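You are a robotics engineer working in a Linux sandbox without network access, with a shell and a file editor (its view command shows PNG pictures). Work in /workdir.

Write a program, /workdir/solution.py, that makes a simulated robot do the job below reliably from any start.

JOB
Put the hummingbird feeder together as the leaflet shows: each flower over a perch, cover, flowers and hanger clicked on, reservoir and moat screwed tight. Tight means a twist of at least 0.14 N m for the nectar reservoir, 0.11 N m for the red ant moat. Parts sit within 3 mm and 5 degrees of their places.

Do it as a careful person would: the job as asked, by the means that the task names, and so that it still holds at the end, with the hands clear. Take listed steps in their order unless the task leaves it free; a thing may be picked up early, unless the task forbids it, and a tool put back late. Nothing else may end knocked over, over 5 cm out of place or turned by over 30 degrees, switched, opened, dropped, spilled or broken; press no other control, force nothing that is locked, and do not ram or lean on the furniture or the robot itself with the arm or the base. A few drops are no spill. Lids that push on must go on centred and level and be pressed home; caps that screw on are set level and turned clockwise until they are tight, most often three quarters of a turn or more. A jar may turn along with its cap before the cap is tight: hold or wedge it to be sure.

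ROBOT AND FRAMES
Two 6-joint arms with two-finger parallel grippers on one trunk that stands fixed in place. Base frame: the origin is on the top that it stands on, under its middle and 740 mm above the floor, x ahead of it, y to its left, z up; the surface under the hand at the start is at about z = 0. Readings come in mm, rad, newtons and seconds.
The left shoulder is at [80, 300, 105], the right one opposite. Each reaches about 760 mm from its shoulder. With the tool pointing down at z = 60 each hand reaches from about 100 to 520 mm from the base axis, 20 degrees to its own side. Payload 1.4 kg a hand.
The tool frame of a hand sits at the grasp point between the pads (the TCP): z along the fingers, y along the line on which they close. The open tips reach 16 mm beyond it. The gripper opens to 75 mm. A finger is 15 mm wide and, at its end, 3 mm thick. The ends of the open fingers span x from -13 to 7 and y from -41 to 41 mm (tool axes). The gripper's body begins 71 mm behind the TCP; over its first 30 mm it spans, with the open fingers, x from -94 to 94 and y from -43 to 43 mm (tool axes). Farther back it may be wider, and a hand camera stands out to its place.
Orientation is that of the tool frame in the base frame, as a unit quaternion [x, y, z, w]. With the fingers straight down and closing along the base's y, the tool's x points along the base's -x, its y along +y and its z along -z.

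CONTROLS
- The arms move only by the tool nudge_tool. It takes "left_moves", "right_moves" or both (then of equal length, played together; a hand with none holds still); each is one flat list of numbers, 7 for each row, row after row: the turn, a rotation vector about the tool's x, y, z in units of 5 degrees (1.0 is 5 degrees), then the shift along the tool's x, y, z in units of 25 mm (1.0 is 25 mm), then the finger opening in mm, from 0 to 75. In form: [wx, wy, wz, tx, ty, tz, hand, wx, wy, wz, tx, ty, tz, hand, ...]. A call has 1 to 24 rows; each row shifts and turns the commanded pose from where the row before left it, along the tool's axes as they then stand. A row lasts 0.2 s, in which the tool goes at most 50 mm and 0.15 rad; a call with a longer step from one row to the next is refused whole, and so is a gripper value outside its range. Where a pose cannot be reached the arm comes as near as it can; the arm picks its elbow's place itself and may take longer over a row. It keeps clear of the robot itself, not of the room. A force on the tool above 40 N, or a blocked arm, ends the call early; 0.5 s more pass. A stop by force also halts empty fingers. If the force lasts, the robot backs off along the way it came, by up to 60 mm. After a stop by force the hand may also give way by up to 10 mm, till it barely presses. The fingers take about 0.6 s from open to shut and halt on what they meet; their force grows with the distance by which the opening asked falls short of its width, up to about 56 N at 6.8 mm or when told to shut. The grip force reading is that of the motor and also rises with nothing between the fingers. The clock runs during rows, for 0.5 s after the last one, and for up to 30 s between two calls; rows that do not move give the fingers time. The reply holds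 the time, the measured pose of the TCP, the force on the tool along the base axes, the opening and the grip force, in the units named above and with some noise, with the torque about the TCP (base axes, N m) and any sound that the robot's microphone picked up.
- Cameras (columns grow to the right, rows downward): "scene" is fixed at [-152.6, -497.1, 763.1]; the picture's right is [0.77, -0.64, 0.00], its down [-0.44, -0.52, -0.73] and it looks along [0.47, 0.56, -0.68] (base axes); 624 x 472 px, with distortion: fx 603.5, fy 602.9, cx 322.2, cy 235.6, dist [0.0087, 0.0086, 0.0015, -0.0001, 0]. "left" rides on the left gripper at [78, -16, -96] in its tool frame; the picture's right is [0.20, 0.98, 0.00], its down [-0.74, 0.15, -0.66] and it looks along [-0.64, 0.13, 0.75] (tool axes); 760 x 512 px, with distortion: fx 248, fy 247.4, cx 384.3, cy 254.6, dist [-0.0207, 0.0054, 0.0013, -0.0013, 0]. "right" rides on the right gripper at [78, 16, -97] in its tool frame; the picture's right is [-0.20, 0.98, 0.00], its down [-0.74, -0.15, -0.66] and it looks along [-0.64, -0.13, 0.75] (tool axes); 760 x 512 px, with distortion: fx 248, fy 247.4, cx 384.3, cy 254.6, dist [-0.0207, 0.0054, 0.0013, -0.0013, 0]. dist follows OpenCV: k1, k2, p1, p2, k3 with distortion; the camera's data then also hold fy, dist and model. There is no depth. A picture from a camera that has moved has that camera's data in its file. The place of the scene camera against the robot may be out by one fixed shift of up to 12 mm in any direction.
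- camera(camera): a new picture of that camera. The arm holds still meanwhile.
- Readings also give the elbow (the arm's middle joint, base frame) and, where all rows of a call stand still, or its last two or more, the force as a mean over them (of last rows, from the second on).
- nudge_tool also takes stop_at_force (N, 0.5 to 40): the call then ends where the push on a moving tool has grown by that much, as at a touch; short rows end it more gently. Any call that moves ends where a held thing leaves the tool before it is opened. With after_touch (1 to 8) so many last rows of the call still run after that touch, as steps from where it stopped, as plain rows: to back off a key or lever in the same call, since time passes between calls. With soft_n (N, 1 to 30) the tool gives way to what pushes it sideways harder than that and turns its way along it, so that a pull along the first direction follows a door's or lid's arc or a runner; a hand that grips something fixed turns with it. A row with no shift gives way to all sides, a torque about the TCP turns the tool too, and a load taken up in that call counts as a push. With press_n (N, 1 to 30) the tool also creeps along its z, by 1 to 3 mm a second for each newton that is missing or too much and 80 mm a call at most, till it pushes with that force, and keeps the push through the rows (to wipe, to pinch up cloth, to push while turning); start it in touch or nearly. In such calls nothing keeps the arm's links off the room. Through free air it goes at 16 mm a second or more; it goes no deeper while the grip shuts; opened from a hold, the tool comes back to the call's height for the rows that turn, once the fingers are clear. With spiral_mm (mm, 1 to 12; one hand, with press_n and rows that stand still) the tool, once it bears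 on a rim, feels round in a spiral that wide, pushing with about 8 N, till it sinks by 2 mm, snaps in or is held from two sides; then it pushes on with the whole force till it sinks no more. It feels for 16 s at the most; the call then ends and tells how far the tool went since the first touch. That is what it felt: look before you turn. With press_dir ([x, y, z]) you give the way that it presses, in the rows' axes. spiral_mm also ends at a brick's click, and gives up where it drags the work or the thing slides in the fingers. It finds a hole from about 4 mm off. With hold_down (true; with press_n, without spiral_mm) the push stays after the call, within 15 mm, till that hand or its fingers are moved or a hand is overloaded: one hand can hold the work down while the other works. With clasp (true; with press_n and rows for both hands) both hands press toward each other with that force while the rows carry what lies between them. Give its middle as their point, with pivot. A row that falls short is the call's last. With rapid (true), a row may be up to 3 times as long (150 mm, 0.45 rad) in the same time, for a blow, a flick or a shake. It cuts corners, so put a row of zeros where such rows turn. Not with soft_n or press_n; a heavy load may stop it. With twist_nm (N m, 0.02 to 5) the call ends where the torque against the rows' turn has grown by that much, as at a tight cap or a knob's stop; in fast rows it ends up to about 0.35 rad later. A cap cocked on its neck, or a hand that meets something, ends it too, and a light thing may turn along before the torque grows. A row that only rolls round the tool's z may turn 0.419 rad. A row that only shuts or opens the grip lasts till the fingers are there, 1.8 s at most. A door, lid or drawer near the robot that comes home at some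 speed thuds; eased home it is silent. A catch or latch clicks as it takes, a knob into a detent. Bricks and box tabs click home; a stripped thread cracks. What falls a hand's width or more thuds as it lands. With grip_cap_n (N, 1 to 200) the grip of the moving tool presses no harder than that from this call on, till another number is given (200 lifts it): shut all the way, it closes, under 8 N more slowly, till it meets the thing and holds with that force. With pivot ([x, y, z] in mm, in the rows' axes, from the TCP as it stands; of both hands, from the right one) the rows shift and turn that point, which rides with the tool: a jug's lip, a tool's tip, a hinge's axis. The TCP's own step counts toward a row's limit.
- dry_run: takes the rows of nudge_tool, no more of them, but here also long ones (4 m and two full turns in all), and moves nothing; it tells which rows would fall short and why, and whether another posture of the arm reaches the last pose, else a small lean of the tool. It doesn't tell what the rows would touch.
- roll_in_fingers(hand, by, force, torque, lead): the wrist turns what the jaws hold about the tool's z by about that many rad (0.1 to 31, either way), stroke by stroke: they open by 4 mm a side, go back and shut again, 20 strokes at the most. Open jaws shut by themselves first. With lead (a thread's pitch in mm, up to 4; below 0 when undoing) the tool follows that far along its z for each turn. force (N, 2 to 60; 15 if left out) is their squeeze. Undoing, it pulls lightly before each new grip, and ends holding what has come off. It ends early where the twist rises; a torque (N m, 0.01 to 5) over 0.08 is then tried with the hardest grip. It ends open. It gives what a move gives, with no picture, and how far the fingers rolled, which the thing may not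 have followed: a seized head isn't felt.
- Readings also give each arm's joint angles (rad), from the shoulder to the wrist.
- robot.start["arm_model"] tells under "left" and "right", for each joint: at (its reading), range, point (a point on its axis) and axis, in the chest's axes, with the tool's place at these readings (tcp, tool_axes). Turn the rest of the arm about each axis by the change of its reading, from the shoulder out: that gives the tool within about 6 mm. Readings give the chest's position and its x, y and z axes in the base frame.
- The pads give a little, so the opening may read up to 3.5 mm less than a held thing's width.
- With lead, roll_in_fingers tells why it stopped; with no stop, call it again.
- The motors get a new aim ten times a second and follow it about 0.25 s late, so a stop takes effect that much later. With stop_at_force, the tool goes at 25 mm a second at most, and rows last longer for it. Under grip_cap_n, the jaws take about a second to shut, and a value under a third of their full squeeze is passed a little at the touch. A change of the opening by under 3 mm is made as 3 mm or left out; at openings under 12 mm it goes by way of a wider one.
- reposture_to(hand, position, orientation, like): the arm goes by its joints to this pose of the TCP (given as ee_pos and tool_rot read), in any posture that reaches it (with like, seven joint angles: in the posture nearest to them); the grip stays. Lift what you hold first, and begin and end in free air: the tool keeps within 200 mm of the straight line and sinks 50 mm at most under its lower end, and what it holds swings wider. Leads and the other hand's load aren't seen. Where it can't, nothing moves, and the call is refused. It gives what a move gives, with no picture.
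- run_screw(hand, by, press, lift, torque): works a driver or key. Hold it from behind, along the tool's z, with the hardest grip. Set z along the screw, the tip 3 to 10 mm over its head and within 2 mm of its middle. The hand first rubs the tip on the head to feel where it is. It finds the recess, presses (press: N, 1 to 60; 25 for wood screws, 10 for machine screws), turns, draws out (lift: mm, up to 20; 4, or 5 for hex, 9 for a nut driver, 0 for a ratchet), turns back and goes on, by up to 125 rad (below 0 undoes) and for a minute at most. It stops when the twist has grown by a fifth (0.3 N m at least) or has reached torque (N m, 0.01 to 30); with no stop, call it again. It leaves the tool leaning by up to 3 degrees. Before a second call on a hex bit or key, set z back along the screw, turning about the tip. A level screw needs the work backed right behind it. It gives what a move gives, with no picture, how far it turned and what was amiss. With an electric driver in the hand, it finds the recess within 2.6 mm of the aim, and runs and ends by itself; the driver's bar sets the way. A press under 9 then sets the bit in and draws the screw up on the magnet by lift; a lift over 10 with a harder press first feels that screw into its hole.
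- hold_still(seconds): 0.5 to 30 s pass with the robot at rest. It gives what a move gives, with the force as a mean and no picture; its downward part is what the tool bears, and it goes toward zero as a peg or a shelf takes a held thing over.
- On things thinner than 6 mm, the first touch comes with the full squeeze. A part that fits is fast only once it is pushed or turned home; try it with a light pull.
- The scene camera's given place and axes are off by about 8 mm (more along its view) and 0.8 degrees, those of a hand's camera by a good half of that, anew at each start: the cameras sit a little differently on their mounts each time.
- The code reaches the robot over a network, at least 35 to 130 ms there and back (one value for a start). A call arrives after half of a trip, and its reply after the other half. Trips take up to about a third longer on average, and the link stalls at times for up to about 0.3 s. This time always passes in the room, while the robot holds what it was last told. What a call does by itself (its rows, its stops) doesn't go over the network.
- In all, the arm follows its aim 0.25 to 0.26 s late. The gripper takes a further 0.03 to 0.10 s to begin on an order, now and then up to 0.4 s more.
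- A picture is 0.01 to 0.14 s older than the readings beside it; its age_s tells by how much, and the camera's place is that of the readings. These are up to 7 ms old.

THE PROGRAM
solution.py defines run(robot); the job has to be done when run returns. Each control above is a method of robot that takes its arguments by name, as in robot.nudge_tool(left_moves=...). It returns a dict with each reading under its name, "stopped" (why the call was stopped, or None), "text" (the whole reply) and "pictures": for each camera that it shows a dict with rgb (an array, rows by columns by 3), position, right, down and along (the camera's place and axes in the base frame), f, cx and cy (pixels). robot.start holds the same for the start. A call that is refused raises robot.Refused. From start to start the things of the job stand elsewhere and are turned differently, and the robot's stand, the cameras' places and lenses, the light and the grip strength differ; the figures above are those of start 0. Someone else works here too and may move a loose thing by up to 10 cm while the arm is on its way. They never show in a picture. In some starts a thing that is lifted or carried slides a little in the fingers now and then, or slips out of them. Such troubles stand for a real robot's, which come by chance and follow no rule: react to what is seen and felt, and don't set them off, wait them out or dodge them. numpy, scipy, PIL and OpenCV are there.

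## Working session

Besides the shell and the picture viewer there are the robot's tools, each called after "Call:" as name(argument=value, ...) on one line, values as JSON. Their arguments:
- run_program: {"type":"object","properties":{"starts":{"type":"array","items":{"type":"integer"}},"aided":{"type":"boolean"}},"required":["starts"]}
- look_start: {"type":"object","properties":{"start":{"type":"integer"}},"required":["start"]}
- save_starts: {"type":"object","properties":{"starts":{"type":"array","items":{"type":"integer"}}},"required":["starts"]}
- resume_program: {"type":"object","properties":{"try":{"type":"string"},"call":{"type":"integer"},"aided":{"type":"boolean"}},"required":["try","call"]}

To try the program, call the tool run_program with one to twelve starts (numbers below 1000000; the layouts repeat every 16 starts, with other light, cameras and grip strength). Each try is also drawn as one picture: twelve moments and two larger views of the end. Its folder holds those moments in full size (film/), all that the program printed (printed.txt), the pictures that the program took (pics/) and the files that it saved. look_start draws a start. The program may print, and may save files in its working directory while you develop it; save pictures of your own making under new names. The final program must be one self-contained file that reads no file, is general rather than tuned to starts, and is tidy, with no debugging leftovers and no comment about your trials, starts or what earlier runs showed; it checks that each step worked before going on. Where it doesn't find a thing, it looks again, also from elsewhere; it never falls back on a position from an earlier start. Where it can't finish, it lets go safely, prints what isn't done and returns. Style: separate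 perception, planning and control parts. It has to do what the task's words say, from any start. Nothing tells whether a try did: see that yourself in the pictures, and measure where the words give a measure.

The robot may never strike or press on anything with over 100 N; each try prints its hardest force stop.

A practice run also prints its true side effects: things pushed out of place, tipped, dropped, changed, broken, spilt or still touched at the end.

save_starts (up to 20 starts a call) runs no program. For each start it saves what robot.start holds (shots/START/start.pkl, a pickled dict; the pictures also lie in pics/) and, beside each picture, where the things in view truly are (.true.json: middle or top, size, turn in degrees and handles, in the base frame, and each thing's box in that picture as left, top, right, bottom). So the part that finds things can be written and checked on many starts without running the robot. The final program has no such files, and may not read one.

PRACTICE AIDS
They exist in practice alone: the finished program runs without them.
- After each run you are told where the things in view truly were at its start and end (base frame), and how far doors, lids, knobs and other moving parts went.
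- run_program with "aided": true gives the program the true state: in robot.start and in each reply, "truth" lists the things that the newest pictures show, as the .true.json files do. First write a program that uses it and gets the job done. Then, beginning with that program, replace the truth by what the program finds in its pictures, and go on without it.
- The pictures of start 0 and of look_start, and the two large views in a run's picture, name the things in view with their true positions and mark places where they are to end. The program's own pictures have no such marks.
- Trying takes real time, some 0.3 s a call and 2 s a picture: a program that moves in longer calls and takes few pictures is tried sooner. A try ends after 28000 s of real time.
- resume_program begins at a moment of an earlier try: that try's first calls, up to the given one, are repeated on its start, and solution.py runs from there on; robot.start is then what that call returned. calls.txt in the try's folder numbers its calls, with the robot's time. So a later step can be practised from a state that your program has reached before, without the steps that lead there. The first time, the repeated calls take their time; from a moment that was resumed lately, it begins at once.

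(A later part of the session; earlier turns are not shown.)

```bash
cd /workdir && cat src/40_edges.py src/45_search.py
```

```text
# ======================================================================================
# Perception: pictures and outlines
# ======================================================================================

FAR = 1e6


@lru_cache(maxsize=None)
def undistortion(fx, fy, cx, cy, distortion, size):
    matrix = np.array([[fx, 0, cx], [0, fy, cy], [0, 0, 1]])
    return cv2.initUndistortRectifyMap(matrix, np.array(distortion), None, matrix, size, cv2.CV_32FC1)


class Picture:
    """A camera picture, freed of lens distortion."""

    def __init__(self, camera, data):
        self.camera = camera
        self.focal = np.array([data["f"], data.get("fy", data["f"])], float)
        self.centre = np.array([data["cx"], data["cy"]], float)
        self.size = np.array(data["rgb"].shape[1::-1])
        maps = undistortion(*self.focal, *self.centre, tuple(data.get("dist", np.zeros(5))), tuple(self.size))
        self.rgb = cv2.remap(data["rgb"], *maps, cv2.INTER_CUBIC, borderMode=cv2.BORDER_REPLICATE).astype(np.float32)
        self.valid = (maps[0] > 1) & (maps[1] > 1) & (maps[0] < self.size[0] - 2) & (maps[1] < self.size[1] - 2)
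        u, _, vt = np.linalg.svd(np.array([data["right"], data["down"], data["along"]], float).T)
        self.stated_pose = shift(data["position"])
        self.stated_pose[:3, :3] = u @ vt

    @cached_property
    def lab(self):
        return cv2.cvtColor(self.rgb / 255, cv2.COLOR_RGB2Lab)

    def pixels(self, points):
        """Where points of the camera frame show in the picture."""
        return points[..., :2] / np.maximum(points[..., 2:], 1) * self.focal + self.centre

    def rays(self, pixels):
        slopes = (pixels - self.centre) / self.focal
        return np.concatenate([slopes, np.ones_like(slopes[..., :1])], -1)

    def inside(self, pixels, border):
        return ((pixels > border) & (pixels < self.size - 1 - border)).all(-1)


def sample(image, pixels):
    """Values of an image at a 2-D array of pixels; zero outside."""
    return cv2.remap(image, pixels.astype(np.float32), None, cv2.INTER_LINEAR)


def first_hits(slopes, solids):
    """Depth and index of the first of the solids (shape, pose in the camera) that each ray meets."""
    depths, owners = np.full(len(slopes), FAR), np.full(len(slopes), -1)
    for index, (shape, pose) in enumerate(solids):
        vertices = apply(pose, shape.vertices)
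        projected = vertices[:, :2] / np.maximum(vertices[:, 2:], 1e-3)
        rays = np.flatnonzero(((slopes >= projected.min(0)) & (slopes <= projected.max(0))).all(1))
        if not len(rays):
            continue
        faces = shape.faces[shape.facing(inverse(pose)[:3, 3])]
        faces = faces[(vertices[faces, 2] > 0).any(1)]
        corners = projected[faces]
        least, most = corners.min(1).astype(np.float32), corners.max(1).astype(np.float32)
        x, y = slopes[rays].astype(np.float32).T[:, :, None]
        ray, face = np.nonzero((x >= least[:, 0]) & (x <= most[:, 0]) & (y >= least[:, 1]) & (y <= most[:, 1]))
        walls = np.cross(vertices[faces[:, [2, 0, 1]]], vertices[faces[:, [1, 2, 0]]])
        volumes = (walls[:, 0] * vertices[faces[:, 0]]).sum(1)
        weights = (walls[face, :, :2] * slopes[rays[ray], None]).sum(2) + walls[face, :, 2]
        hit = (weights >= 0).all(1) & (weights.sum(1) > 1e-9)
        found = np.full(len(slopes), FAR)
        np.minimum.at(found, rays[ray[hit]], volumes[face[hit]] / weights[hit].sum(1))
        owners[found < depths] = index
        depths = np.minimum(depths, found)
    return depths, owners


def sphere_depths(slopes, centres, radii):
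    """Depth of the middle of the first of the spheres (in the camera frame) that each ray meets."""
    rays = np.c_[slopes, np.ones(len(slopes))]
    ahead = (centres[:, 2] > 0) & (norm(centres) > radii)
    along = (rays / norm(rays)[:, None]) @ centres[ahead].T
    met = along > np.sqrt(norm(centres[ahead]) ** 2 - radii[ahead] ** 2)
    return np.where(met, along, FAR * 10).min(1, initial=FAR * 10) / norm(rays)


@dataclass
class Outline:
    """Points on the visible edges of a solid, in its own frame."""
    points: np.ndarray
    normals: np.ndarray
    behind: np.ndarray

    def __getitem__(self, chosen):
        return Outline(self.points[chosen], self.normals[chosen], self.behind[chosen])

    def __len__(self):
        return len(self.points)


def trace(picture, solids, index, most=260):
    """Outline of one of the solids, with the index of the solid that shows beyond each point."""
    shape, pose = solids[index]
    front = shape.facing(inverse(pose)[:3, 3])[shape.edge_faces]
    drawn = (front[:, 0] != front[:, 1]) | (front.all(1) & shape.creases)
    ends = apply(pose, shape.vertices)[np.where(front[:, :1], shape.edges, shape.edges[:, ::-1])[drawn]]
    ends = ends[(ends[..., 2] > 15).all(1) & picture.inside(picture.pixels(ends), -250).any(1)]
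    along = np.diff(picture.pixels(ends), axis=1)[:, 0]
    lengths = norm(along) + 1e-9
    spacing = max(1.5, lengths.sum() / (2 * most))
    stations = np.arange(spacing / 2, lengths.sum(), spacing)
    edge = np.searchsorted(np.cumsum(lengths), stations)
    rest = ((np.cumsum(lengths)[edge] - stations) / lengths[edge])[:, None]
    points = ends[edge, 0] * rest + ends[edge, 1] * (1 - rest)
    normals = along[edge, ::-1] * [-1, 1] / lengths[edge, None]
    shown = picture.inside(picture.pixels(points), 7)
    points, normals = points[shown], normals[shown]
    if not len(points):
        return Outline(points, normals, np.zeros(0, int))
    steps = np.array([0.05, -0.05, 2.5, -1.0])[:, None, None] * normals / picture.focal
    depths, owners = first_hits((points[:, :2] / points[:, 2:] + steps).reshape(-1, 2), solids)
    depths, owners = depths.reshape(4, -1) - points[:, 2], owners.reshape(4, -1)
    seen = (depths[:2].max(0) > -0.6) & (owners[3] == index) & ((owners[2] == index) | (depths[2] > -1))
    return Outline(apply(inverse(pose), points), normals, owners[2])[seen]


def edge_strengths(picture, pixels, normals, contrasts, reach):
    """Strength of the colour step at each half pixel along the normals.

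    A contrast is the direction in Lab of the step that is expected outward, or zero for any step.
    """
    offsets = np.arange(-reach - 1.5, reach + 1.51, 0.5)
    sideways = np.array([-1.0, 0, 1])[:, None] * (normals[:, None, None, ::-1] * [1, -1])
    places = pixels[:, None, None] + offsets[:, None, None] * normals[:, None, None] + sideways
    colours = sample(picture.lab, places.reshape(len(pixels), -1, 2)).reshape(len(pixels), -1, 3, 3).mean(2)
    steps = (colours[:, 4:] - colours[:, :-4] + colours[:, 3:-1] - colours[:, 1:-3]) / 3
    strengths = norm(steps * [0.6, 1, 1])
    expected = np.sqrt(np.maximum((steps * contrasts[:, None]).sum(2), 0) * strengths)
    return offsets[2:-2], np.where(contrasts.any(1)[:, None], expected, strengths)


def find_edges(picture, pixels, normals, contrasts, reach):
    """Offset along the normal and strength of the best edge near each pixel."""
    offsets, strengths = edge_strengths(picture, pixels, normals, contrasts, reach)
    middle = strengths[:, 1:-1]
    scores = middle * (middle >= strengths[:, :-2]) * (middle > strengths[:, 2:])
    best = (scores * np.exp(-0.5 * (offsets[1:-1] / reach) ** 2)).argmax(1) + 1
    before, peak, after = (strengths[np.arange(len(best)), best + k] for k in (-1, 0, 1))
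    found = scores.max(1) > 0
    fine = np.where(found, 0.25 * (before - after) / np.minimum(before - 2 * peak + after, -1e-6), 0)
    return offsets[best] + fine, peak * found


def edge_jacobian(picture, pose, outline):
    """How far each outline point moves along its normal for a twist of the solid."""
    points = apply(pose, outline.points)
    scaled = outline.normals * picture.focal
    gradients = np.c_[scaled, -(scaled * points[:, :2]).sum(1) / points[:, 2]] / points[:, 2:] @ pose[:3, :3]
    return np.c_[np.cross(outline.points, gradients), gradients]
# ======================================================================================
# Perception: finding things by colour and silhouette
# ======================================================================================

ROBOT = -2
# The leaflet's red drawings: place across and up its face, and half their width and height.
DRAWINGS = np.array([(152, 220, 32, 24), (50, 208, 33, 18), (-51, 230, 28, 24), (-152, 216, 26, 16),
                     (152, 120, 28, 16), (50, 121, 20, 12), (-50, 138, 12, 11), (102, 37, 22, 14), (-102, 48, 25, 25)])


def ramp(values, low, high):
    return np.clip((values - low) / (high - low), 0, 1)


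def within_reach(points, reach=800):
    bases = np.array([nominal_base(side)[:2, 3] for side in SIDES])
    return (norm(points[..., None, :2] - bases).min(-1) < reach) & (points[..., X] > -200)


def colour_evidence(picture, camera):
    """For each colour, how much each pixel looks like it, judged against the table's grey."""
    logs = np.log(cv2.GaussianBlur(picture.rgb, (0, 0), 0.6).clip(0) + 10)
    tints = np.dstack([logs[..., 0] - logs[..., 1], logs[..., 2] - logs[..., 1], logs.max(2)])
    coarse = tints[4::8, 4::8]
    rays = picture.rays(lattice(*map(np.arange, coarse.shape[:2]))[:, ::-1] * 8 + 4) @ camera[:3, :3].T
    on_table = within_reach(camera[:3, 3] + rays * (camera[Z, 3] / np.maximum(-rays[:, Z:], 1e-3)), 520)
    grey = (norm(coarse[..., :2]) < 0.3) & (on_table.reshape(coarse.shape[:2]) | (on_table.sum() < 100))
    grey &= coarse[..., 2] > np.percentile(coarse[grey, 2], 70) - 0.7
    typical = np.median(coarse[grey], axis=0)
    weights = (grey * np.exp(-((coarse - typical) ** 2 @ [50, 50, 6]))).astype(np.float32)
    blur = (0, 0), picture.focal[0] ** -1 * 2500
    local = (cv2.GaussianBlur((coarse - typical) * weights[..., None], *blur)
             / (cv2.GaussianBlur(weights, *blur)[..., None] + 0.02))
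    red, blue, light = np.moveaxis(tints - typical - cv2.resize(local, tuple(picture.size)), 2, 0)
    magenta = red + blue
    evidence = {RED: ramp(red, 0.45, 0.85) * ramp(blue + 0.5 * red, 0, 0.15),
                YELLOW: ramp(-blue - 2 * red, 0.1, 0.35) * ramp(red, -0.2, -0.05) * ramp(-blue, 0.25, 0.5),
                GREEN: ramp(-magenta, 0.25, 0.55) * ramp(-red, 0.15, 0.3),
                WHITE: ramp(light, 0.08, 0.26) * ramp(-abs(magenta), -0.14, -0.07) * ramp(-abs(blue), -0.35, -0.2),
                BLACK: ramp(-light, 0.5, 1.0) * ramp(-abs(magenta), -0.45, -0.25) * ramp(-red, -0.45, -0.25),
                CREAM: ramp(light, -0.7, -0.2) * ramp(-abs(magenta), -0.2, -0.1)}
    evidence[PINK] = ramp(magenta, 0.06, 0.14) * ramp(light, -1.1, -0.7) * (1 - evidence[RED])
    evidence[TAN] = ramp(red - blue, 0.25, 0.45) * ramp(-blue - 0.6 * red, 0, 0.1) * ramp(red, 0.05, 0.12) \
        * (1 - evidence[YELLOW])
    return {colour: values.astype(np.float32) for colour, values in evidence.items()}


class View:
    """A picture, the place of its camera, and what is known to stand in front of it."""
    STEP = 3

    def __init__(self, picture, camera, solids, spheres, evidence=None):
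        self.picture, self.camera, self.from_world = picture, camera, inverse(camera)
        self.eye = camera[:3, 3]
        self.solids = [(shape, self.from_world @ pose) for shape, pose in solids]
        self.spheres = apply(self.from_world, spheres[:, :3]), spheres[:, 3]
        self.evidence = evidence or colour_evidence(picture, camera)

    def pixels(self, points):
        return self.picture.pixels(apply(self.from_world, points))

    def on_plane(self, pixels, height):
        rays = self.picture.rays(pixels) @ self.camera[:3, :3].T
        return self.eye + rays * ((self.eye[Z] - height) / np.maximum(-rays[..., Z:], 1e-3))

    @cached_property
    def layers(self):
        """Coarse pictures of the depth and the index of the solid that shows in each pixel."""
        valid = self.picture.valid[::self.STEP, ::self.STEP]
        slopes = self.picture.rays(lattice(*map(np.arange, valid.shape))[:, ::-1] * self.STEP)[:, :2]
        depths, owners = first_hits(slopes, self.solids)
        covered = (sphere_depths(slopes, *self.spheres) < depths) | ~valid.ravel()
        return np.where(covered, 0, depths).reshape(valid.shape), np.where(covered, ROBOT, owners).reshape(valid.shape)

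    def presence(self, index, kind):
        """Pixels in which the solid should show, and the share of them that has its colours."""
        shown = self.layers[1] == index
        matching = sum(self.evidence[colour][::self.STEP, ::self.STEP][shown] for colour in set(kind.colours))
        return shown.sum() * self.STEP ** 2, matching.sum() / max(shown.sum(), 1)

    def free_depths(self, ignored):
        """How far the camera sees in each pixel, if the ignored solids are not there."""
        depths = np.where(np.isin(self.layers[1], ignored), FAR, self.layers[0]).astype(np.float32)
        depths = cv2.erode(depths, np.ones((3, 3)))
        return np.repeat(np.repeat(depths, self.STEP, 0), self.STEP, 1)[:self.picture.size[1], :self.picture.size[0]]

    def unhidden(self, points, free_depths):
        local = apply(self.from_world, points)
        limits = cv2.remap(free_depths, self.picture.pixels(local).astype(np.float32), None, cv2.INTER_NEAREST)
        return ((local[..., Z] > 10) & (local[..., Z] < limits)).astype(np.float32)


@dataclass
class Sighting:
    kind: Kind
    pose: np.ndarray
    score: float
    fit: object = None

    @property
    def middle(self):
        return apply(self.pose, self.kind.shape.middle)


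def silhouettes(kind, pose, eye, height, cell):
    """A template for each colour: the thing as seen from the eye, cast onto a level plane."""
    samples = kind.shape.samples(round(kind.shape.radius / 24, 1))
    points, middle = apply(pose, samples), apply(pose, kind.shape.middle)
    order = np.argsort(-norm(points - eye))
    cast = eye + (points - eye) * ((eye[Z] - height) / (eye[Z] - points[:, Z:]).clip(20))
    cells = np.round((cast - middle)[order, :2] / cell * 2).astype(int).clip(-80, 80)
    half = abs(cells).max(0) // 2 + 5
    labels = np.full(4 * half + 1, -1)
    labels[tuple((cells + 2 * half).T)] = kind.colour_at(samples)[order]
    masks = {colour: cv2.morphologyEx(np.float32(labels == colour), cv2.MORPH_CLOSE, np.ones((3, 3)))
             for colour in set(kind.colours)}
    return {colour: cv2.blur(mask, (2, 2))[::2, ::2] for colour, mask in masks.items()}


def overlap_scores(templates, evidence, visible):
    """How well the templates match the evidence at each place: 1 if fully, with a clear surround."""
    def correlate(image, kernel):
        return cv2.filter2D(image, -1, kernel, borderType=cv2.BORDER_CONSTANT).clip(0)
    whole = sum(templates.values())
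    near, wide = (cv2.dilate(np.float32(whole > 0.2), cv2.getStructuringElement(cv2.MORPH_ELLIPSE, (size, size)))
                  for size in (3, 9))
    coloured = sum(evidence.values()) * visible
    common = sum(correlate(evidence[colour] * visible, template) for colour, template in templates.items())
    expected, found = correlate(visible, whole ** 2), correlate(coloured ** 2, near)
    clutter = correlate(coloured + 0.4 * (1 - visible), wide - near) / (wide - near).sum()
    return 2 * common / (expected + found + 1e-3) * np.sqrt(ramp(expected / (whole ** 2).sum(), 0, 0.85)) - clutter


def patches(view, kind, free_depths):
    """Table places of the patches of colour that are large enough for a thing of that kind."""
    height = apply(kind.rests[0], kind.shape.middle)[Z]
    main = kind.colours[len(kind.colours) // 2]
    mask = np.uint8((view.evidence[main] > 0.4) & (free_depths > 0))
    if main in (BLACK, WHITE, PINK):
        mask = cv2.morphologyEx(mask, cv2.MORPH_OPEN, np.ones((3, 3)))
    places = view.on_plane(np.c_[columns, rows], height)
    depths = apply(view.from_world, places)[:, Z]
    usable = within_reach(places) & (depths < free_depths[rows, columns])
    labels = cv2.connectedComponents(mask)[1][rows, columns][usable]
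    areas = np.bincount(labels, (depths[usable] / view.picture.focal[0]) ** 2, 1) / kind.shape.radius ** 2
    found = [places[usable][labels == label] for label in np.flatnonzero((areas > 0.08) & (areas < 60))]
    return [patch for patch in found if len(patch) >= 12]


def match(view, kind, rest, patch, free_depths):
    """The poses in which a thing in that resting pose fits a patch of colour best."""
    height, cell = apply(rest, kind.shape.middle)[Z], kind.shape.radius / 13
    patch = view.on_plane(view.pixels(patch), height)
    centre = np.median(patch[:, :2], axis=0)
    low = np.maximum(patch[:, :2].min(0), centre - 60 * cell) - 20 * cell
    high = np.minimum(patch[:, :2].max(0), centre + 60 * cell) + 20 * cell
    xs, ys = np.arange(low[X], high[X], cell), np.arange(low[Y], high[Y], cell)
    grid = lattice(xs, ys, [height]).reshape(len(xs), len(ys), 3)
    visible, pixels = view.unhidden(grid, free_depths), view.pixels(grid)
    evidence = {colour: sample(view.evidence[colour], pixels) for colour in set(kind.colours)}
    yaws = np.arange(0, max(kind.period_at(rest), 1e-3), 10 * DEG)
    scores = np.array([overlap_scores(silhouettes(kind, shift(centre) @ spin(yaw) @ rest, view.eye, height, cell),
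                                      evidence, visible) for yaw in yaws])
    best, found = scores.max(0), []
    for i, j in np.argwhere((best > 0.45) & (best == cv2.dilate(best, np.ones((13, 13)))) & within_reach(grid)):
        first = scores[:, i, j].argmax()
        other_end = scores * (abs(wrap(yaws - yaws[first])) > 2)[:, None, None] * (norm(grid - grid[i, j]) < 5 * cell)
        for turn, row, column in ((first, i, j), np.unravel_index(other_end.argmax(), scores.shape)):
            if turn == first and (row, column) == (i, j) or other_end[turn, row, column] > best[i, j] - 0.1:
                found.append(Sighting(kind, shift([xs[row], ys[column]]) @ spin(yaws[turn]) @ rest,
                                      scores[turn, row, column]))
    return found


def find_things(view, kinds, ignored):
    """Sightings of things of these kinds on the table, best first. The ignored solids hide nothing."""
    free_depths = view.free_depths(ignored)
    sightings = [sighting for kind in kinds for patch in patches(view, kind, free_depths) for rest in kind.rests
                 for sighting in match(view, kind, rest, patch, free_depths)]
    return sorted(sightings, key=lambda sighting: -sighting.score)


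def same_place(a, b):
    """Whether two things would overlap so much that only one of them can be there."""
    radii = [min(thing.kind.shape.high[:2]) for thing in (a, b)]
    return LEAFLET not in (a.kind, b.kind) and norm((a.middle - b.middle)[:2]) < max(*radii, 0.75 * sum(radii))


def distinct(sightings):
    kept = []
    for sighting in sightings:
        if not any(same_place(sighting, other) for other in kept):
            kept.append(sighting)
    return kept


def find_leaflet(view, ignored):
    """The upright leaflet, by its pattern of red drawings on blank paper."""
    seen = np.float32(view.free_depths(ignored) > 0)
    reddish = cv2.GaussianBlur(view.evidence[RED] + view.evidence[PINK], (0, 0), 1) * seen
    blank = view.evidence[CREAM] * seen
    marks = DRAWINGS[:, None, :2] + DRAWINGS[:, None, 2:] * circle(4, 0.5)
    margins = DRAWINGS[:, None, :2] + (DRAWINGS[:, None, 2:] + 14) * circle(4)
    face = apply(LEAFLET.rests[0] @ spin(LEAFLET_LEAN, Y), np.insert(np.r_[marks, margins].reshape(-1, 2), 0, 0, axis=1))
    places = lattice(np.arange(300, 900, 16), np.arange(-600, 600, 16), np.arange(-70, 71, 7) * DEG)
    for step in (4, 1, 0):
        scores = []
        for chunk in np.array_split(places, len(places) // 20000 + 1):
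            pixels = view.picture.pixels(apply(view.from_world @ shift(chunk[:, :2]) @ spin(chunk[:, 2]), face))
            red, paper, shown = (sample(image, pixels).reshape(-1, 2, len(DRAWINGS), 4).mean(3)
                                 for image in (reddish, blank, seen))
            scores.append(((red[:, 0] - red[:, 1]) * (0.3 + 0.7 * paper[:, 1]) - 0.3 * shown[:, 0]).sum(1))
        best = places[np.argmax(np.concatenate(scores))]
        places = best + lattice(*[np.arange(-4, 5)] * 3) * [step, step, 0.4 * step * DEG]
    return Sighting(LEAFLET, shift(best[:2]) @ spin(best[2]) @ LEAFLET.rests[0], scores[0].max())


def cover_turn(view, pose):
    """The turn of the cover that puts its spigots on their dark holes, if these show clearly."""
    turns = np.arange(-45, 45) * DEG
    angles = turns[:, None, None] + np.arange(4)[:, None] * QUARTER + np.array([0, -0.15, 0.15])
    points = apply(pose @ spin(angles.reshape(len(turns), -1)), [SPIGOT_RADIUS, 0, 22])
    light = sample(view.picture.rgb[..., 0], view.pixels(points)).reshape(angles.shape)
    shown = view.unhidden(raised(shift(points), 4)[..., :3, 3], view.free_depths([])).reshape(angles.shape).all(2)
    darkness = (np.log((light[..., 1:].min(2) + 10) / (light[..., 0] + 10)).clip(-0.1, 0.5) * shown).sum(1)
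    best = darkness.argmax()
    rivals = darkness[abs(wrap(turns - turns[best], QUARTER)) > 12 * DEG]
    return turns[best] if darkness[best] > 2 * rivals.max().clip(0) + 0.25 else None


def colour_search(view, things, pivot, spread, free_depths, random):
    """The motion about a pivot that lays things (kind, pose) best on their colours.

    The motion is drawn from twists with the given spread, in ever narrower rounds.
    """
    clouds = []
    for kind, pose in things:
        samples = kind.shape.samples(round(kind.shape.radius / 6, 1))
        samples = samples[random.permutation(len(samples))[:60]]
        clouds.append((apply(inverse(pivot) @ pose, samples), kind.colour_at(samples)))
    elite = np.zeros((1, 6))
    for narrowing in (1, 0.3, 0.1, 0.03):
        twists = elite[random.integers(len(elite), size=2500)] + random.normal(size=(2500, 6)) * spread * narrowing
        motions = shift(twists[:, 3:])
        motions[:, :3, :3] = Rotation.from_rotvec(twists[:, :3]).as_matrix()
        scores = -0.01 * norm(twists / (spread + 1e-9)) ** 2
        for cloud, colours in clouds:
            points = apply(pivot @ motions, cloud)
            pixels, shown = view.pixels(points), view.unhidden(points, free_depths)
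            matching = sum(sample(view.evidence[colour], pixels) * (colours == colour) for colour in set(colours))
            scores += ((matching * shown).sum(1) + 4) / (shown.sum(1) + 8)
        order = np.argsort(-scores)
        elite = twists[order[:25]]
    return pivot @ motions[order[0]] @ inverse(pivot)
```

```bash
cd /workdir && cat src/50_filter.py
```

```text
# ======================================================================================
# Perception: the filter that holds the places of arms, cameras and things together
# ======================================================================================


def variances(*deviations):
    return np.diag(np.concatenate([np.atleast_1d(values) for values in deviations]).astype(float) ** 2)


def spread_about(pose, pivot, deviations):
    """Covariance of a pose's own twist, from deviations about and along the axes of a pivot frame."""
    carry = adjoint(inverse(pose) @ pivot)
    return carry @ variances(deviations) @ carry.T


class Belief:
    """The joint uncertainty of all unknowns: a Kalman filter on small corrections."""

    def __init__(self):
        self.unknowns, self.cov = [], np.zeros((0, 0))

    def add(self, unknown, cov):
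        unknown.belief, unknown.span = self, slice(len(self.cov), len(self.cov) + len(cov))
        self.unknowns.append(unknown)
        self.cov = np.pad(self.cov, (0, len(cov)))
        self.loosen(unknown.span, cov)

    def loosen(self, span, cov, keep=1.0):
        self.cov[span] *= keep
        self.cov[:, span] *= keep
        self.cov[span, span] += cov

    def fuse(self, measure):
        """Takes in a measurement: a function that gives its whitened rows and its misfit."""
        total = np.zeros(len(self.cov))
        for _ in range(3):
            rows, misfit = measure()
            gain = np.linalg.solve(rows @ self.cov @ rows.T + np.eye(len(rows)), rows @ self.cov).T
            step = gain @ (misfit + rows @ total) - total
            total += step
            for unknown in self.unknowns:
                unknown.correct(step[unknown.span])
        kept = np.eye(len(self.cov)) - gain @ rows
        self.cov = kept @ self.cov @ kept.T + gain @ gain.T


def surprise(cov, misfit):
    """Negative log-likelihood of a misfit, but for a constant."""
    return 0.5 * (misfit @ np.linalg.solve(cov, misfit) + np.linalg.slogdet(cov)[1])


class Placement:
    """An uncertain pose, in the world or riding on a parent."""

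    def __init__(self, belief, pose, cov, parent=None):
        self.pose, self.parent = pose, parent
        belief.add(self, cov)

    @property
    def world(self):
        return self.parent.world @ self.pose if self.parent else self.pose

    def correct(self, step):
        self.pose = self.pose @ from_twist(step)

    def jacobian(self):
        """Its own twist for each correction of the unknowns."""
        rows = np.zeros((6, len(self.belief.cov)))
        rows[:, self.span] = np.eye(6)
        return rows + adjoint(inverse(self.pose)) @ self.parent.jacobian() if self.parent else rows

    def seen_from(self, other):
        """Its pose relative to another placement, and the jacobian of that."""
        pose = inverse(other.world) @ self.world
        return pose, self.jacobian() - adjoint(inverse(pose)) @ other.jacobian()


class ArmModel:
    """Turns motor readings into the true place of an arm. Like a placement, it stands for the tool."""
    SLOP = np.array([0.06, 0.06, 0.08, 0.15, 0.15, 0.15]) * DEG

    def __init__(self, belief, side, start):
        self.side, self.motors, self.width = side, read_joints(side, start), start[side + "_grip_width"]
        self.base = Placement(belief, nominal_base(side), variances([0.8 * DEG] * 3, [7, 7, 5]))
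        self.offsets, self.slop = np.zeros(6), np.zeros(6)
        self.compliance = np.array([0.05, 0.05, 0.15, 0.6, 1.2, 1.2]) * DEG
        belief.add(self, variances(np.array([1.5, 1.5, 1.5, 2.5, 2.5, 3.5]) * DEG,
                                   np.array([0, 0.06, 0.15, 0.4, 0.6, 0]) * DEG, self.SLOP))
        self.slop_span = slice(self.span.stop - 6, self.span.stop)

    def correct(self, step):
        self.offsets, self.compliance, self.slop = (self.offsets, self.compliance, self.slop) + step.reshape(3, 6)

    def move_to(self, motors):
        """What the model leaves unexplained changes as the joints move."""
        keep = np.exp(-norm(motors - self.motors) / 0.6)
        self.belief.loosen(self.slop_span, variances(self.SLOP) * (1 - keep ** 2), keep)
        self.motors, self.slop = motors, self.slop * keep

    def errors(self, angles):
        return self.offsets + self.slop + self.compliance * gravity_torques(angles)

    def motors_for(self, angles):
        return angles - self.errors(angles - self.errors(angles))

    @property
    def angles(self):
        return self.motors + self.errors(self.motors)

    @property
    def world(self):
        return self.base.world @ forward(self.angles)

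    def jacobian(self):
        frames = link_frames(self.angles)
        to_tool = adjoint(inverse(frames[6]))
        rows, twists = to_tool @ self.base.jacobian(), to_tool @ joint_twists(frames)
        rows[:, self.span] = np.c_[twists, twists * gravity_torques(self.motors), twists]
        return rows

    def spheres(self, angles=None, fingers=False):
        """Spheres over the links and the hand, as the arm stands or at other angles."""
        frames = self.base.world @ link_frames(self.angles if angles is None else angles)
        hand = hand_spheres(self.side, round(self.width))[0 if fingers else FINGER_SPHERES:]
        return np.r_[np.c_[link_spheres(frames)], np.c_[apply(frames[6], hand[:, :3]), hand[:, 3]]]


SUPPORTED = 0.62  # share of a silhouette that has to lie on edges
# Colours in Lab, for the step to expect across an edge.
LAB = {RED: (45, 55, 35), PINK: (70, 14, 4), YELLOW: (80, -10, 70), GREEN: (45, -32, 22), WHITE: (90, 0, 1),
       BLACK: (15, 0, 0), TAN: (62, 8, 28), CREAM: (80, 1, 5), None: (62, 0, -1)}


def contrast(inside, outside):
    step = np.subtract(LAB[outside], LAB[inside]) * [0.3, 1, 1]
    return step / norm(step) if norm(step) > 3 else np.zeros(3)


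@dataclass
class Fit:
    """Poses of some solids in the camera frame, measured on their outlines."""
    poses: list
    rows: np.ndarray      # whitened weights on the stacked twists of the poses
    offsets: np.ndarray   # what is left of the whitened misfit at these poses
    support: np.ndarray   # for each solid, the share of its silhouette that lies on edges
    detail: np.ndarray    # the same for all its edges, inner ones included


def visible_outline(view, solids, index, kinds):
    """A solid's outline clear of the arms, and the colour step to expect across each point."""
    outline = trace(view.picture, solids, index)
    points = apply(solids[index][1], outline.points)
    outline = outline[sphere_depths(points[:, :2] / points[:, 2:], *view.spheres) > points[:, 2]]
    if kinds[index] is None:
        outline = outline[outline.behind < 0]
    colours = kinds[index].colour_at(outline.points) if kinds[index] else np.full(len(outline), BLACK)
    beyond = [kind.colours[len(kind.colours) // 2] if kind else BLACK for kind in kinds] + [None]
    steps = {(colour, other): contrast(colour, beyond[other]) * (other != index)
             for colour, other in set(zip(colours, outline.behind))}
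    return outline, np.array([steps[pair] for pair in zip(colours, outline.behind)]).reshape(-1, 3)


def edge_equations(picture, pose, outline, contrasts, reach):
    """Normal equations for the twist that lays an outline on the edges, and which points lie there."""
    points = apply(pose, outline.points)
    scale = picture.focal[0] / np.median(points[:, Z])
    offsets, strengths = find_edges(picture, picture.pixels(points), outline.normals, contrasts, reach)
    outer = contrasts.any(1)
    weights = ramp(strengths, 1, 7) / (1 + (offsets / max(reach / 3, 0.6)) ** 2) * np.where(outer, 1, 0.6)
    weights *= min(0.35, 40 / len(outline)) / (0.4 ** 2 + (0.15 * scale) ** 2)
    rows = np.c_[edge_jacobian(picture, pose, outline), outer, offsets]
    normal = rows.T @ (rows * weights[:, None])
    normal -= np.outer(normal[6], normal[6]) / (normal[6, 6] + 0.35 ** -2)
    return normal[:6, :6], normal[:6, 7], (abs(offsets) < 1 + 0.3 * scale) & (strengths > 2)


def fit_outlines(view, solids, kinds, indices, prior, reach):
    """Fits some of the solids to the picture's edges, under a prior covariance on their stacked twists."""
    solids, starts, size = list(solids), [solids[index][1] for index in indices], 6 * len(indices)
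    twists, support, detail = np.zeros(size), np.zeros(len(indices)), np.zeros(len(indices))
    reaches = np.r_[reach, np.round(np.geomspace(reach, 2, 5))]
    for step, reach in enumerate(reaches):
        for index, start, twist in zip(indices, starts, twists.reshape(-1, 6)):
            solids[index] = solids[index][0], start @ from_twist(twist)
        if step % 4 == 0:
            outlines = [visible_outline(view, solids, index, kinds) for index in indices]
        information, pull = np.zeros((size, size)), np.zeros(size)
        for k, (index, (outline, contrasts)) in enumerate(zip(indices, outlines)):
            if len(outline) >= 12:
                own = slice(6 * k, 6 * k + 6)
                information[own, own], pull[own], on_edge = edge_equations(
                    view.picture, solids[index][1], outline, contrasts, reach)
                outer = contrasts.any(1)
                support[k], detail[k] = (on_edge[outer].sum() + 3 * on_edge.mean()) / (outer.sum() + 3), on_edge.mean()
        twists = prior @ np.linalg.solve(np.eye(size) + information @ prior, pull + information @ twists)
    rows, offsets = np.zeros((size, size)), np.zeros(size)
    for k, index in enumerate(indices):
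        (shape, pose), own = solids[index], slice(6 * k, 6 * k + 6)
        blur = 0.1 + 0.002 * shape.radius + 0.25 * norm(apply(pose, shape.middle)) / view.picture.focal[0]
        floor = spread_about(np.eye(4), shift(shape.middle), [blur / shape.radius + 0.002] * 3 + [blur] * 3)
        limited = np.linalg.solve(np.eye(6) + information[own, own] @ floor, np.c_[information[own, own], pull[own]])
        values, vectors = np.linalg.eigh((limited[:, :6] + limited[:, :6].T) / 2)
        roots = np.sqrt(values.clip(1e-9)) * (support[k] > SUPPORTED)
        rows[own, own], offsets[own] = roots[:, None] * vectors.T, vectors.T @ limited[:, 6] * roots / values.clip(1e-9)
    return Fit([solids[index][1] for index in indices], rows, offsets, support, detail)
```

```bash
cd /workdir && cat src/55_world.py
```

```text
# ======================================================================================
# Perception: the world as the cameras show it
# ======================================================================================

ON_TABLE = np.array([0.004, 0.004, 0, 0, 0, 0.15])
GLIDE = np.array([0, 0, 0.1, 4, 4, 0])
SLIDE = np.array([0.03, 0.08, 0.03, 3, 0.5, 3])


class Body(Placement):
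    """A thing on the table, in a hand, or fitted on the basin."""

    def __init__(self, belief, kind):
        super().__init__(belief, np.eye(4), np.zeros((6, 6)))
        self.kind = kind
        self.confirmed = False       # a hand camera has matched its outline
        self.turn_known = kind is not COVER
        self.seen = False            # its outline matched in the newest picture
        self.absent = False          # its colour was not where it should have shown in the newest picture
        self.unsettled = False       # just let go on the feeder and not yet measured there

    @property
    def middle(self):
        return apply(self.world, self.kind.shape.middle)

    @property
    def root(self):
        return self.parent.root if isinstance(self.parent, Body) and not self.unsettled else self

    def pivot(self, pose=None):
        """The frame about which it would slide: the tool's in a hand, else upright at its middle."""
        if isinstance(self.parent, ArmModel):
            return self.parent.world
        return shift(apply(self.world if pose is None else pose, self.kind.shape.middle))

    def anchor(self, parent, pose, deviations):
        """Puts it afresh at a pose in the world, riding on a parent from now on."""
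        self.parent, self.pose = parent, inverse(parent.world) @ pose if parent else pose
        self.belief.loosen(self.span, spread_about(pose, self.pivot(), deviations), keep=0)

    def play(self):
        """Covariance of what may have happened to it unnoticed."""
        if self.unsettled:
            return spread_about(self.world, self.pivot(), [0.05, 0.05, 0.05, 1.5, 1.5, 2])
        return spread_about(self.world, self.pivot(), SLIDE if self.parent else GLIDE)


class World:
    """Keeps track of the arms and of all things, picture by picture."""

    def __init__(self, start):
        self.belief, self.bodies, self.random = Belief(), [], np.random.default_rng(0)
        self.arms = {side: ArmModel(self.belief, side, start) for side in SIDES}
        self.hands = {side: Placement(self.belief, np.eye(4), np.zeros((6, 6)), arm) for side, arm in self.arms.items()}
        pictures = {name: Picture(name, start["pictures"][name]) for name in ("scene", *SIDES)}
        self.cameras = {"scene": Placement(self.belief, pictures["scene"].stated_pose,
                                           variances([0.9 * DEG] * 3, [10, 10, 14]))}
        self.stated_mounts, self.stated_shifts, self.finger_fits = {}, {}, dict.fromkeys(SIDES, 0)
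        for side, arm in self.arms.items():
            tool, stated = nominal_base(side) @ forward(arm.motors), pictures[side].stated_pose
            mount = inverse(tool) @ stated
            mount[:3, 3] = CAMERA_PLACE * [1, SIDES[side], 1]
            self.stated_mounts[side], self.stated_shifts[side] = mount, (tool @ mount - stated)[:3, 3]
            self.cameras[side] = Placement(self.belief, mount, variances([0.5 * DEG] * 3, [3, 3.5, 6]), arm)
        for name, picture in pictures.items():
            self.observe(picture)

    def of_kind(self, kind):
        return [body for body in self.bodies if body.kind is kind]

    def missing(self):
        return [kind for kind in (LEAFLET, *SMALL_THINGS)
                if sum(body.confirmed for body in self.of_kind(kind)) < kind.count]

    def carried_by(self, parent):
        """The things that ride on an arm or on a thing, directly or not."""
        riders = [body for body in self.bodies if body.parent is parent]
        return riders + [rider for body in riders for rider in self.carried_by(body)]

    def forget(self, body):
        self.bodies.remove(body)

    def uncertainty(self, body, other):
        """Deviation of a body's middle relative to another placement, in its worst direction."""
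        rows = (adjoint(shift(-body.kind.shape.middle)) @ body.seen_from(other)[1])[3:]
        return np.sqrt(np.linalg.eigvalsh(rows @ self.belief.cov @ rows.T)[-1])

    def view(self, picture, evidence=None):
        """The view of a picture. Its solids are the bodies, then fingers, palms and base plates."""
        solids = [(body.kind.shape, body.world) for body in self.bodies]
        solids += [(hand_shapes(side, round(max(arm.width, 1), 1))[piece], arm.world)
                   for piece in (0, 1) for side, arm in self.arms.items()]
        solids += [(PLATE, arm.base.world) for arm in self.arms.values()]
        spheres = [POLE_SPHERES] + [arm.spheres() for side, arm in self.arms.items() if side != picture.camera]
        if picture.camera in SIDES:
            spheres.append(self.arms[picture.camera].spheres()[:UPPER_SPHERES])
        view = View(picture, self.cameras[picture.camera].world, solids, np.vstack(spheres) + [0, 0, 0, 3], evidence)
        view.bodies, view.kinds = list(self.bodies), [body.kind for body in self.bodies] + [None] * 6
        return view

    def observe(self, picture):
        """Takes in a picture: corrects the arm and the things, and looks for what isn't where it was."""
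        side = picture.camera
        if side in SIDES:
            stated = shift(self.stated_shifts[side]) @ picture.stated_pose @ inverse(self.stated_mounts[side])
            motors = backward(inverse(nominal_base(side)) @ stated)
            if abs(motors - self.arms[side].motors).max() < 0.05:
                self.arms[side].move_to(motors)
        view = self.view(picture)
        if side in SIDES and self.finger_fits[side] < 4 and self.arms[side].width > 60:
            self.fit_fingers(view)
            view = self.view(picture, view.evidence)
        camera = self.cameras[side].jacobian()[:3]
        if side not in SIDES or np.trace(camera @ self.belief.cov @ camera.T) > (1.6 * DEG) ** 2:
            self.register(view)
            view = self.view(picture, view.evidence)
        doubted = self.follow(view)
        if doubted or self.missing():
            self.discover(self.view(picture, view.evidence), doubted)

    # Measurements

    def outline_measure(self, camera, members, fit):
        def measure():
            poses, jacobians = zip(*[member.seen_from(camera) for member in members])
            twists = np.concatenate([to_twist(inverse(pose) @ fitted) for pose, fitted in zip(poses, fit.poses)])
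            return fit.rows @ np.vstack(jacobians), fit.rows @ twists + fit.offsets
        return measure

    def bearing_measure(self, view, body, sighting, looseness=1.0):
        """The direction in which a body's middle was sighted."""
        camera, middle = self.cameras[view.picture.camera], body.kind.shape.middle
        sighted = apply(view.from_world, sighting.middle)
        across = np.linalg.svd(sighted[None])[2][1:]
        noise = looseness * (1.5 + 0.06 * body.kind.shape.radius + norm(sighted) / view.picture.focal[0])

        def measure():
            pose, jacobian = body.seen_from(camera)
            rows = across @ pose[:3, :3] @ (adjoint(shift(-middle)) @ jacobian)[3:]
            return rows / noise, -across @ apply(pose, middle) / noise
        return measure

    def fuse(self, measures):
        if measures:
            self.belief.fuse(lambda: map(np.concatenate, zip(*[measure() for measure in measures])))

    def fit_fingers(self, view):
        """The fingers' outline tells how the camera sits on the hand."""
        side = view.picture.camera
        camera, hand, index = self.cameras[side], self.hands[side], len(view.bodies) + list(SIDES).index(side)
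        jacobian = hand.seen_from(camera)[1]
        solids = list(view.solids)
        for reach in (14, 8) if not self.finger_fits[side] else (4,):
            fit = fit_outlines(view, solids, view.kinds, [index], 9 * jacobian @ self.belief.cov @ jacobian.T, reach)
            solids[index], solids[index + 2] = (solids[index][0], fit.poses[0]), (solids[index + 2][0], fit.poses[0])
        if fit.support[0] > SUPPORTED:
            self.finger_fits[side] += 1
            self.fuse([self.outline_measure(camera, [hand], fit)])

    def register(self, view):
        """Finds the camera's place roughly, by pairing sightings with the things known so far."""
        loose = [body for body in view.bodies if not body.parent and not self.carried_by(body)]
        ignored = [view.bodies.index(body) for body in loose if body.kind is not LEAFLET]
        sightings = [sighting for sighting in distinct(find_things(view, {body.kind for body in loose} - {LEAFLET},
                                                                   ignored)) if sighting.score > 0.6][:16]
        if self.of_kind(LEAFLET):
            sightings = [found for found in [find_leaflet(view, ignored)] if found.score > 1.5] + sightings
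        options = [(number, body) for number, sighting in enumerate(sightings) for body in loose
                   if (body.kind is sighting.kind or {body.kind, sighting.kind} == {BASIN, COVER})
                   and norm(body.middle - sighting.middle) < 60 + 0.25 * norm(sighting.middle - view.eye)]
        if not options:
            return
        measures = [self.bearing_measure(view, body, sightings[number], 1.5) for number, body in options]
        rows, misfit = map(np.concatenate, zip(*[measure() for measure in measures]))
        cov = rows @ self.belief.cov @ rows.T + np.eye(len(rows))

        def cost(chosen):
            picked = (2 * np.array(chosen, int)[:, None] + [0, 1]).ravel()
            return surprise(cov[np.ix_(picked, picked)], misfit[picked]) - sum(
                7 if options[k][1].kind is sightings[options[k][0]].kind else 5 for k in chosen)
        beam = [()]
        for number in range(len(sightings)):
            beam += [chosen + (k,) for chosen in beam for k, (other, body) in enumerate(options)
                     if other == number and all(options[taken][1] is not body for taken in chosen)]
            beam = sorted(beam, key=cost)[:25]
        self.fuse([measures[k] for k in beam[0]])

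    # Following known things

    def size_in(self, view, thing):
        """A thing's radius in pixels."""
        return thing.kind.shape.radius * view.picture.focal[0] / norm(thing.middle - view.eye)

    def fit_group(self, view, root, members, motion=np.eye(4)):
        """Fits a thing and what sits on it, starting from their expected poses moved by a motion."""
        camera = self.cameras[view.picture.camera]
        jacobian = np.vstack([member.seen_from(camera)[1] for member in members])
        prior = jacobian @ self.belief.cov @ jacobian.T
        turned_by = np.sqrt(np.trace(prior[3:6, 3:6])) * view.picture.focal[0] / norm(root.middle - view.eye)
        prior = 4 * prior + jacobian[:, root.span] @ root.play() @ jacobian[:, root.span].T
        solids = [(shape, view.from_world @ motion @ view.camera @ pose if body and body.root is root else pose)
                  for (shape, pose), body in zip(view.solids, view.bodies + [None] * 6)]
        reach = np.clip(round(2 * turned_by), 4, np.clip(self.size_in(view, root) // 2, 4, 12))
        return fit_outlines(view, solids, view.kinds, [view.bodies.index(member) for member in members], prior, reach)

    def search_group(self, view, root, members):
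        """Looks farther round for a thing in a hand or for the feeder. Returns a motion and a fit."""
        held = isinstance(root.parent, ArmModel)
        free_depths = view.free_depths([index for index, body in enumerate(view.bodies) if body.root is root])
        spreads = [3 * SLIDE, 8 * SLIDE] if held else [np.array([0.1, 0.1, 0.2, 4, 4, 7])] if root.unsettled else [
            3 * GLIDE, 14 * GLIDE]
        for spread in spreads:
            motion = colour_search(view, [(member.kind, member.world) for member in members], root.pivot(), spread,
                                   free_depths, self.random)
            fit = self.fit_group(view, root, members, motion)
            if np.median(fit.support) > SUPPORTED + 0.08:
                return motion, fit
        return None, None

    def follow(self, view):
        """Measures the things that should show. Returns those that don't seem to be in their places."""
        camera, near = self.cameras[view.picture.camera], view.picture.camera in SIDES
        groups, doubted = {}, []
        for index, body in enumerate(view.bodies):
            body.seen = False
            pixels, share = view.presence(index, body.kind)
            size = self.size_in(view, body)
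            body.absent = pixels > max(60, 0.4 * size ** 2) and share < 0.3 and body.kind is not LEAFLET
            if near and size > 9 and pixels > max(80, 0.25 * size ** 2):
                groups.setdefault(body.root, []).append(body)
            elif body.absent and not body.parent:
                doubted.append(body)
        measures = {}
        for root, members in groups.items():
            fit = self.fit_group(view, root, members)
            if np.median(fit.support) < SUPPORTED + 0.08 or members[0].absent:
                if root.parent or self.carried_by(root):
                    motion, found = self.search_group(view, root, members)
                    if found and np.median(found.support) > np.median(fit.support) + 0.05:
                        fit = found
                        root.pose = root.pose @ inverse(root.world) @ motion @ root.world
                        self.belief.loosen(root.span, 4 * root.play())
                elif root.kind is not LEAFLET:
                    doubted.append(root)
                    continue
            for member, support in zip(members, fit.support):
                member.seen = support > SUPPORTED
                member.absent &= not member.seen
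            if fit.rows.any():
                measures[root] = self.outline_measure(camera, members, fit)
        if measures:
            self.explain(measures, self.arms[view.picture.camera])
            self.fuse(list(measures.values()))
        for body in view.bodies:
            if body.seen and not body.confirmed:
                doubted.append(body)
            if body.seen and body.kind is COVER:
                self.index_cover(self.view(view.picture, view.evidence), body)
        return doubted

    def explain(self, measures, arm):
        """Loosens the things that must have moved, or the arm if it must have given way."""
        rows, misfit = map(np.concatenate, zip(*[measure() for measure in measures.values()]))
        cov = rows @ self.belief.cov @ rows.T + np.eye(len(rows))
        causes = [(root.span, root.play()) for root in measures] + [(arm.slop_span, variances(6 * arm.SLOP))]
        while causes:
            widened = [cov + rows[:, span] @ play @ rows[:, span].T for span, play in causes]
            best = np.argmin([surprise(option, misfit) for option in widened])
            if surprise(widened[best], misfit) + 3 > surprise(cov, misfit):
                break
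            cov = widened[best]
            self.belief.loosen(*causes.pop(best))

    def index_cover(self, view, cover):
        """The cover's outline is round; its spigots tell how it is turned."""
        turn = cover_turn(view, cover.world)
        if turn is not None and (not cover.turn_known or abs(turn) > 5 * DEG) and not isinstance(cover.parent, Body):
            cover.pose, cover.turn_known = cover.pose @ spin(turn), True
            self.belief.loosen(cover.span, variances([0, 0, 2 * DEG, 0, 0, 0]))

    # Finding things anew

    def check_sighting(self, view, sighting, ignored):
        """Fits a sighted thing to the edges."""
        kept = [index for index in range(len(view.solids)) if index not in ignored]
        solids = [view.solids[index] for index in kept] + [(sighting.kind.shape, view.from_world @ sighting.pose)]
        camera = adjoint(inverse(solids[-1][1])) @ self.cameras[view.picture.camera].jacobian()
        prior = camera @ self.belief.cov @ camera.T + spread_about(sighting.pose, shift(sighting.middle),
                                                                   GLIDE + 3 * ON_TABLE)
        return fit_outlines(view, solids, [view.kinds[index] for index in kept] + [sighting.kind], [len(kept)], prior,
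                            np.clip(self.size_in(view, sighting) // 5, 3, 10))

    def discover(self, view, doubted):
        """Looks for missing and doubted things among the colours that nothing known accounts for."""
        camera, near = self.cameras[view.picture.camera], view.picture.camera in SIDES
        open_cases = [body for body in view.bodies if (body in doubted or not body.confirmed)
                      and body.kind is not LEAFLET and not self.carried_by(body)]
        ignored = [view.bodies.index(body) for body in open_cases]
        if not self.of_kind(LEAFLET):
            sighting = find_leaflet(view, ignored)
            if sighting.score > 1.8:
                self.bodies.append(Body(self.belief, LEAFLET))
                self.bodies[-1].anchor(None, sighting.pose, ON_TABLE + [0, 0, 0.06, 80, 80, 0])
                self.fuse([self.bearing_measure(view, self.bodies[-1], sighting, 0.5)])
                view = self.view(view.picture, view.evidence)
        for leaflet in self.of_kind(LEAFLET):
            leaflet.confirmed |= leaflet.seen
        settled = [body for body in view.bodies if body not in open_cases]
        kinds = {body.kind for body in doubted} | set(self.missing())
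        kinds |= {BASIN, COVER} if kinds & {BASIN, COVER} else set()
        sightings = [sighting for sighting in find_things(view, kinds - {LEAFLET}, ignored) if sighting.score > 0.55
                     and not any(same_place(sighting, body) for body in settled if not body.parent and body.seen)][:32]
        for sighting in sightings:
            if self.size_in(view, sighting) > (9 if near else 16):
                sighting.fit = self.check_sighting(view, sighting, ignored)
                sighting.score = (sighting.score + sighting.fit.support[0] + sighting.fit.detail[0]) / 3
        for sighting in distinct(sorted(sightings, key=lambda sighting: -sighting.score)):
            sure = near and sighting.fit is not None and sighting.fit.support[0] > 0.72 and sighting.score > 0.7
            body = self.identify(sighting, open_cases, doubted, sure) if sighting.score > 0.66 else None
            if body is None:
                continue
            if body in open_cases:
                open_cases.remove(body)
            if body.seen and norm(body.middle - sighting.middle) < 6 and not body.confirmed:
                body.confirmed = sure
            elif sure:
                body.anchor(None, sighting.pose, ON_TABLE + [0, 0, 0.3, 60, 60, 0])
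                body.confirmed, body.seen, body.absent, body.turn_known = True, True, False, body.kind is not COVER
                self.fuse([self.outline_measure(camera, [body], sighting.fit)])
            elif body.absent or norm(body.middle - sighting.middle) > 8 + 2 * self.uncertainty(body, camera):
                body.anchor(None, sighting.pose, ON_TABLE + [0, 0, 0.2, 80, 80, 0])
                body.confirmed, body.absent, body.turn_known = False, False, body.kind is not COVER
                self.fuse([self.bearing_measure(view, body, sighting)])
        for body in open_cases:
            complete = body.kind not in self.missing()
            displaced = any(other.seen and not other.parent and same_place(body, other) for other in self.bodies
                            if other not in open_cases)
            if body.absent or (not body.confirmed and (complete or displaced)):
                self.forget(body)

    def identify(self, sighting, open_cases, doubted, sure):
        """The known thing that a sighting most likely is, or a new one if one of its kind is missing."""
        def distance(body):
            return norm(body.middle - sighting.middle)
        rivals = sorted((body for body in open_cases if body.kind is sighting.kind), key=distance)
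        for body in rivals:
            if distance(body) < (140 if body in doubted and body.confirmed and (sure or body.absent) else 35):
                return body
        if sighting.kind not in self.missing() or len(rivals) > sighting.kind.count + 1 and not sure:
            return None
        self.bodies.append(Body(self.belief, sighting.kind))
        self.bodies[-1].absent = True
        return self.bodies[-1]
```

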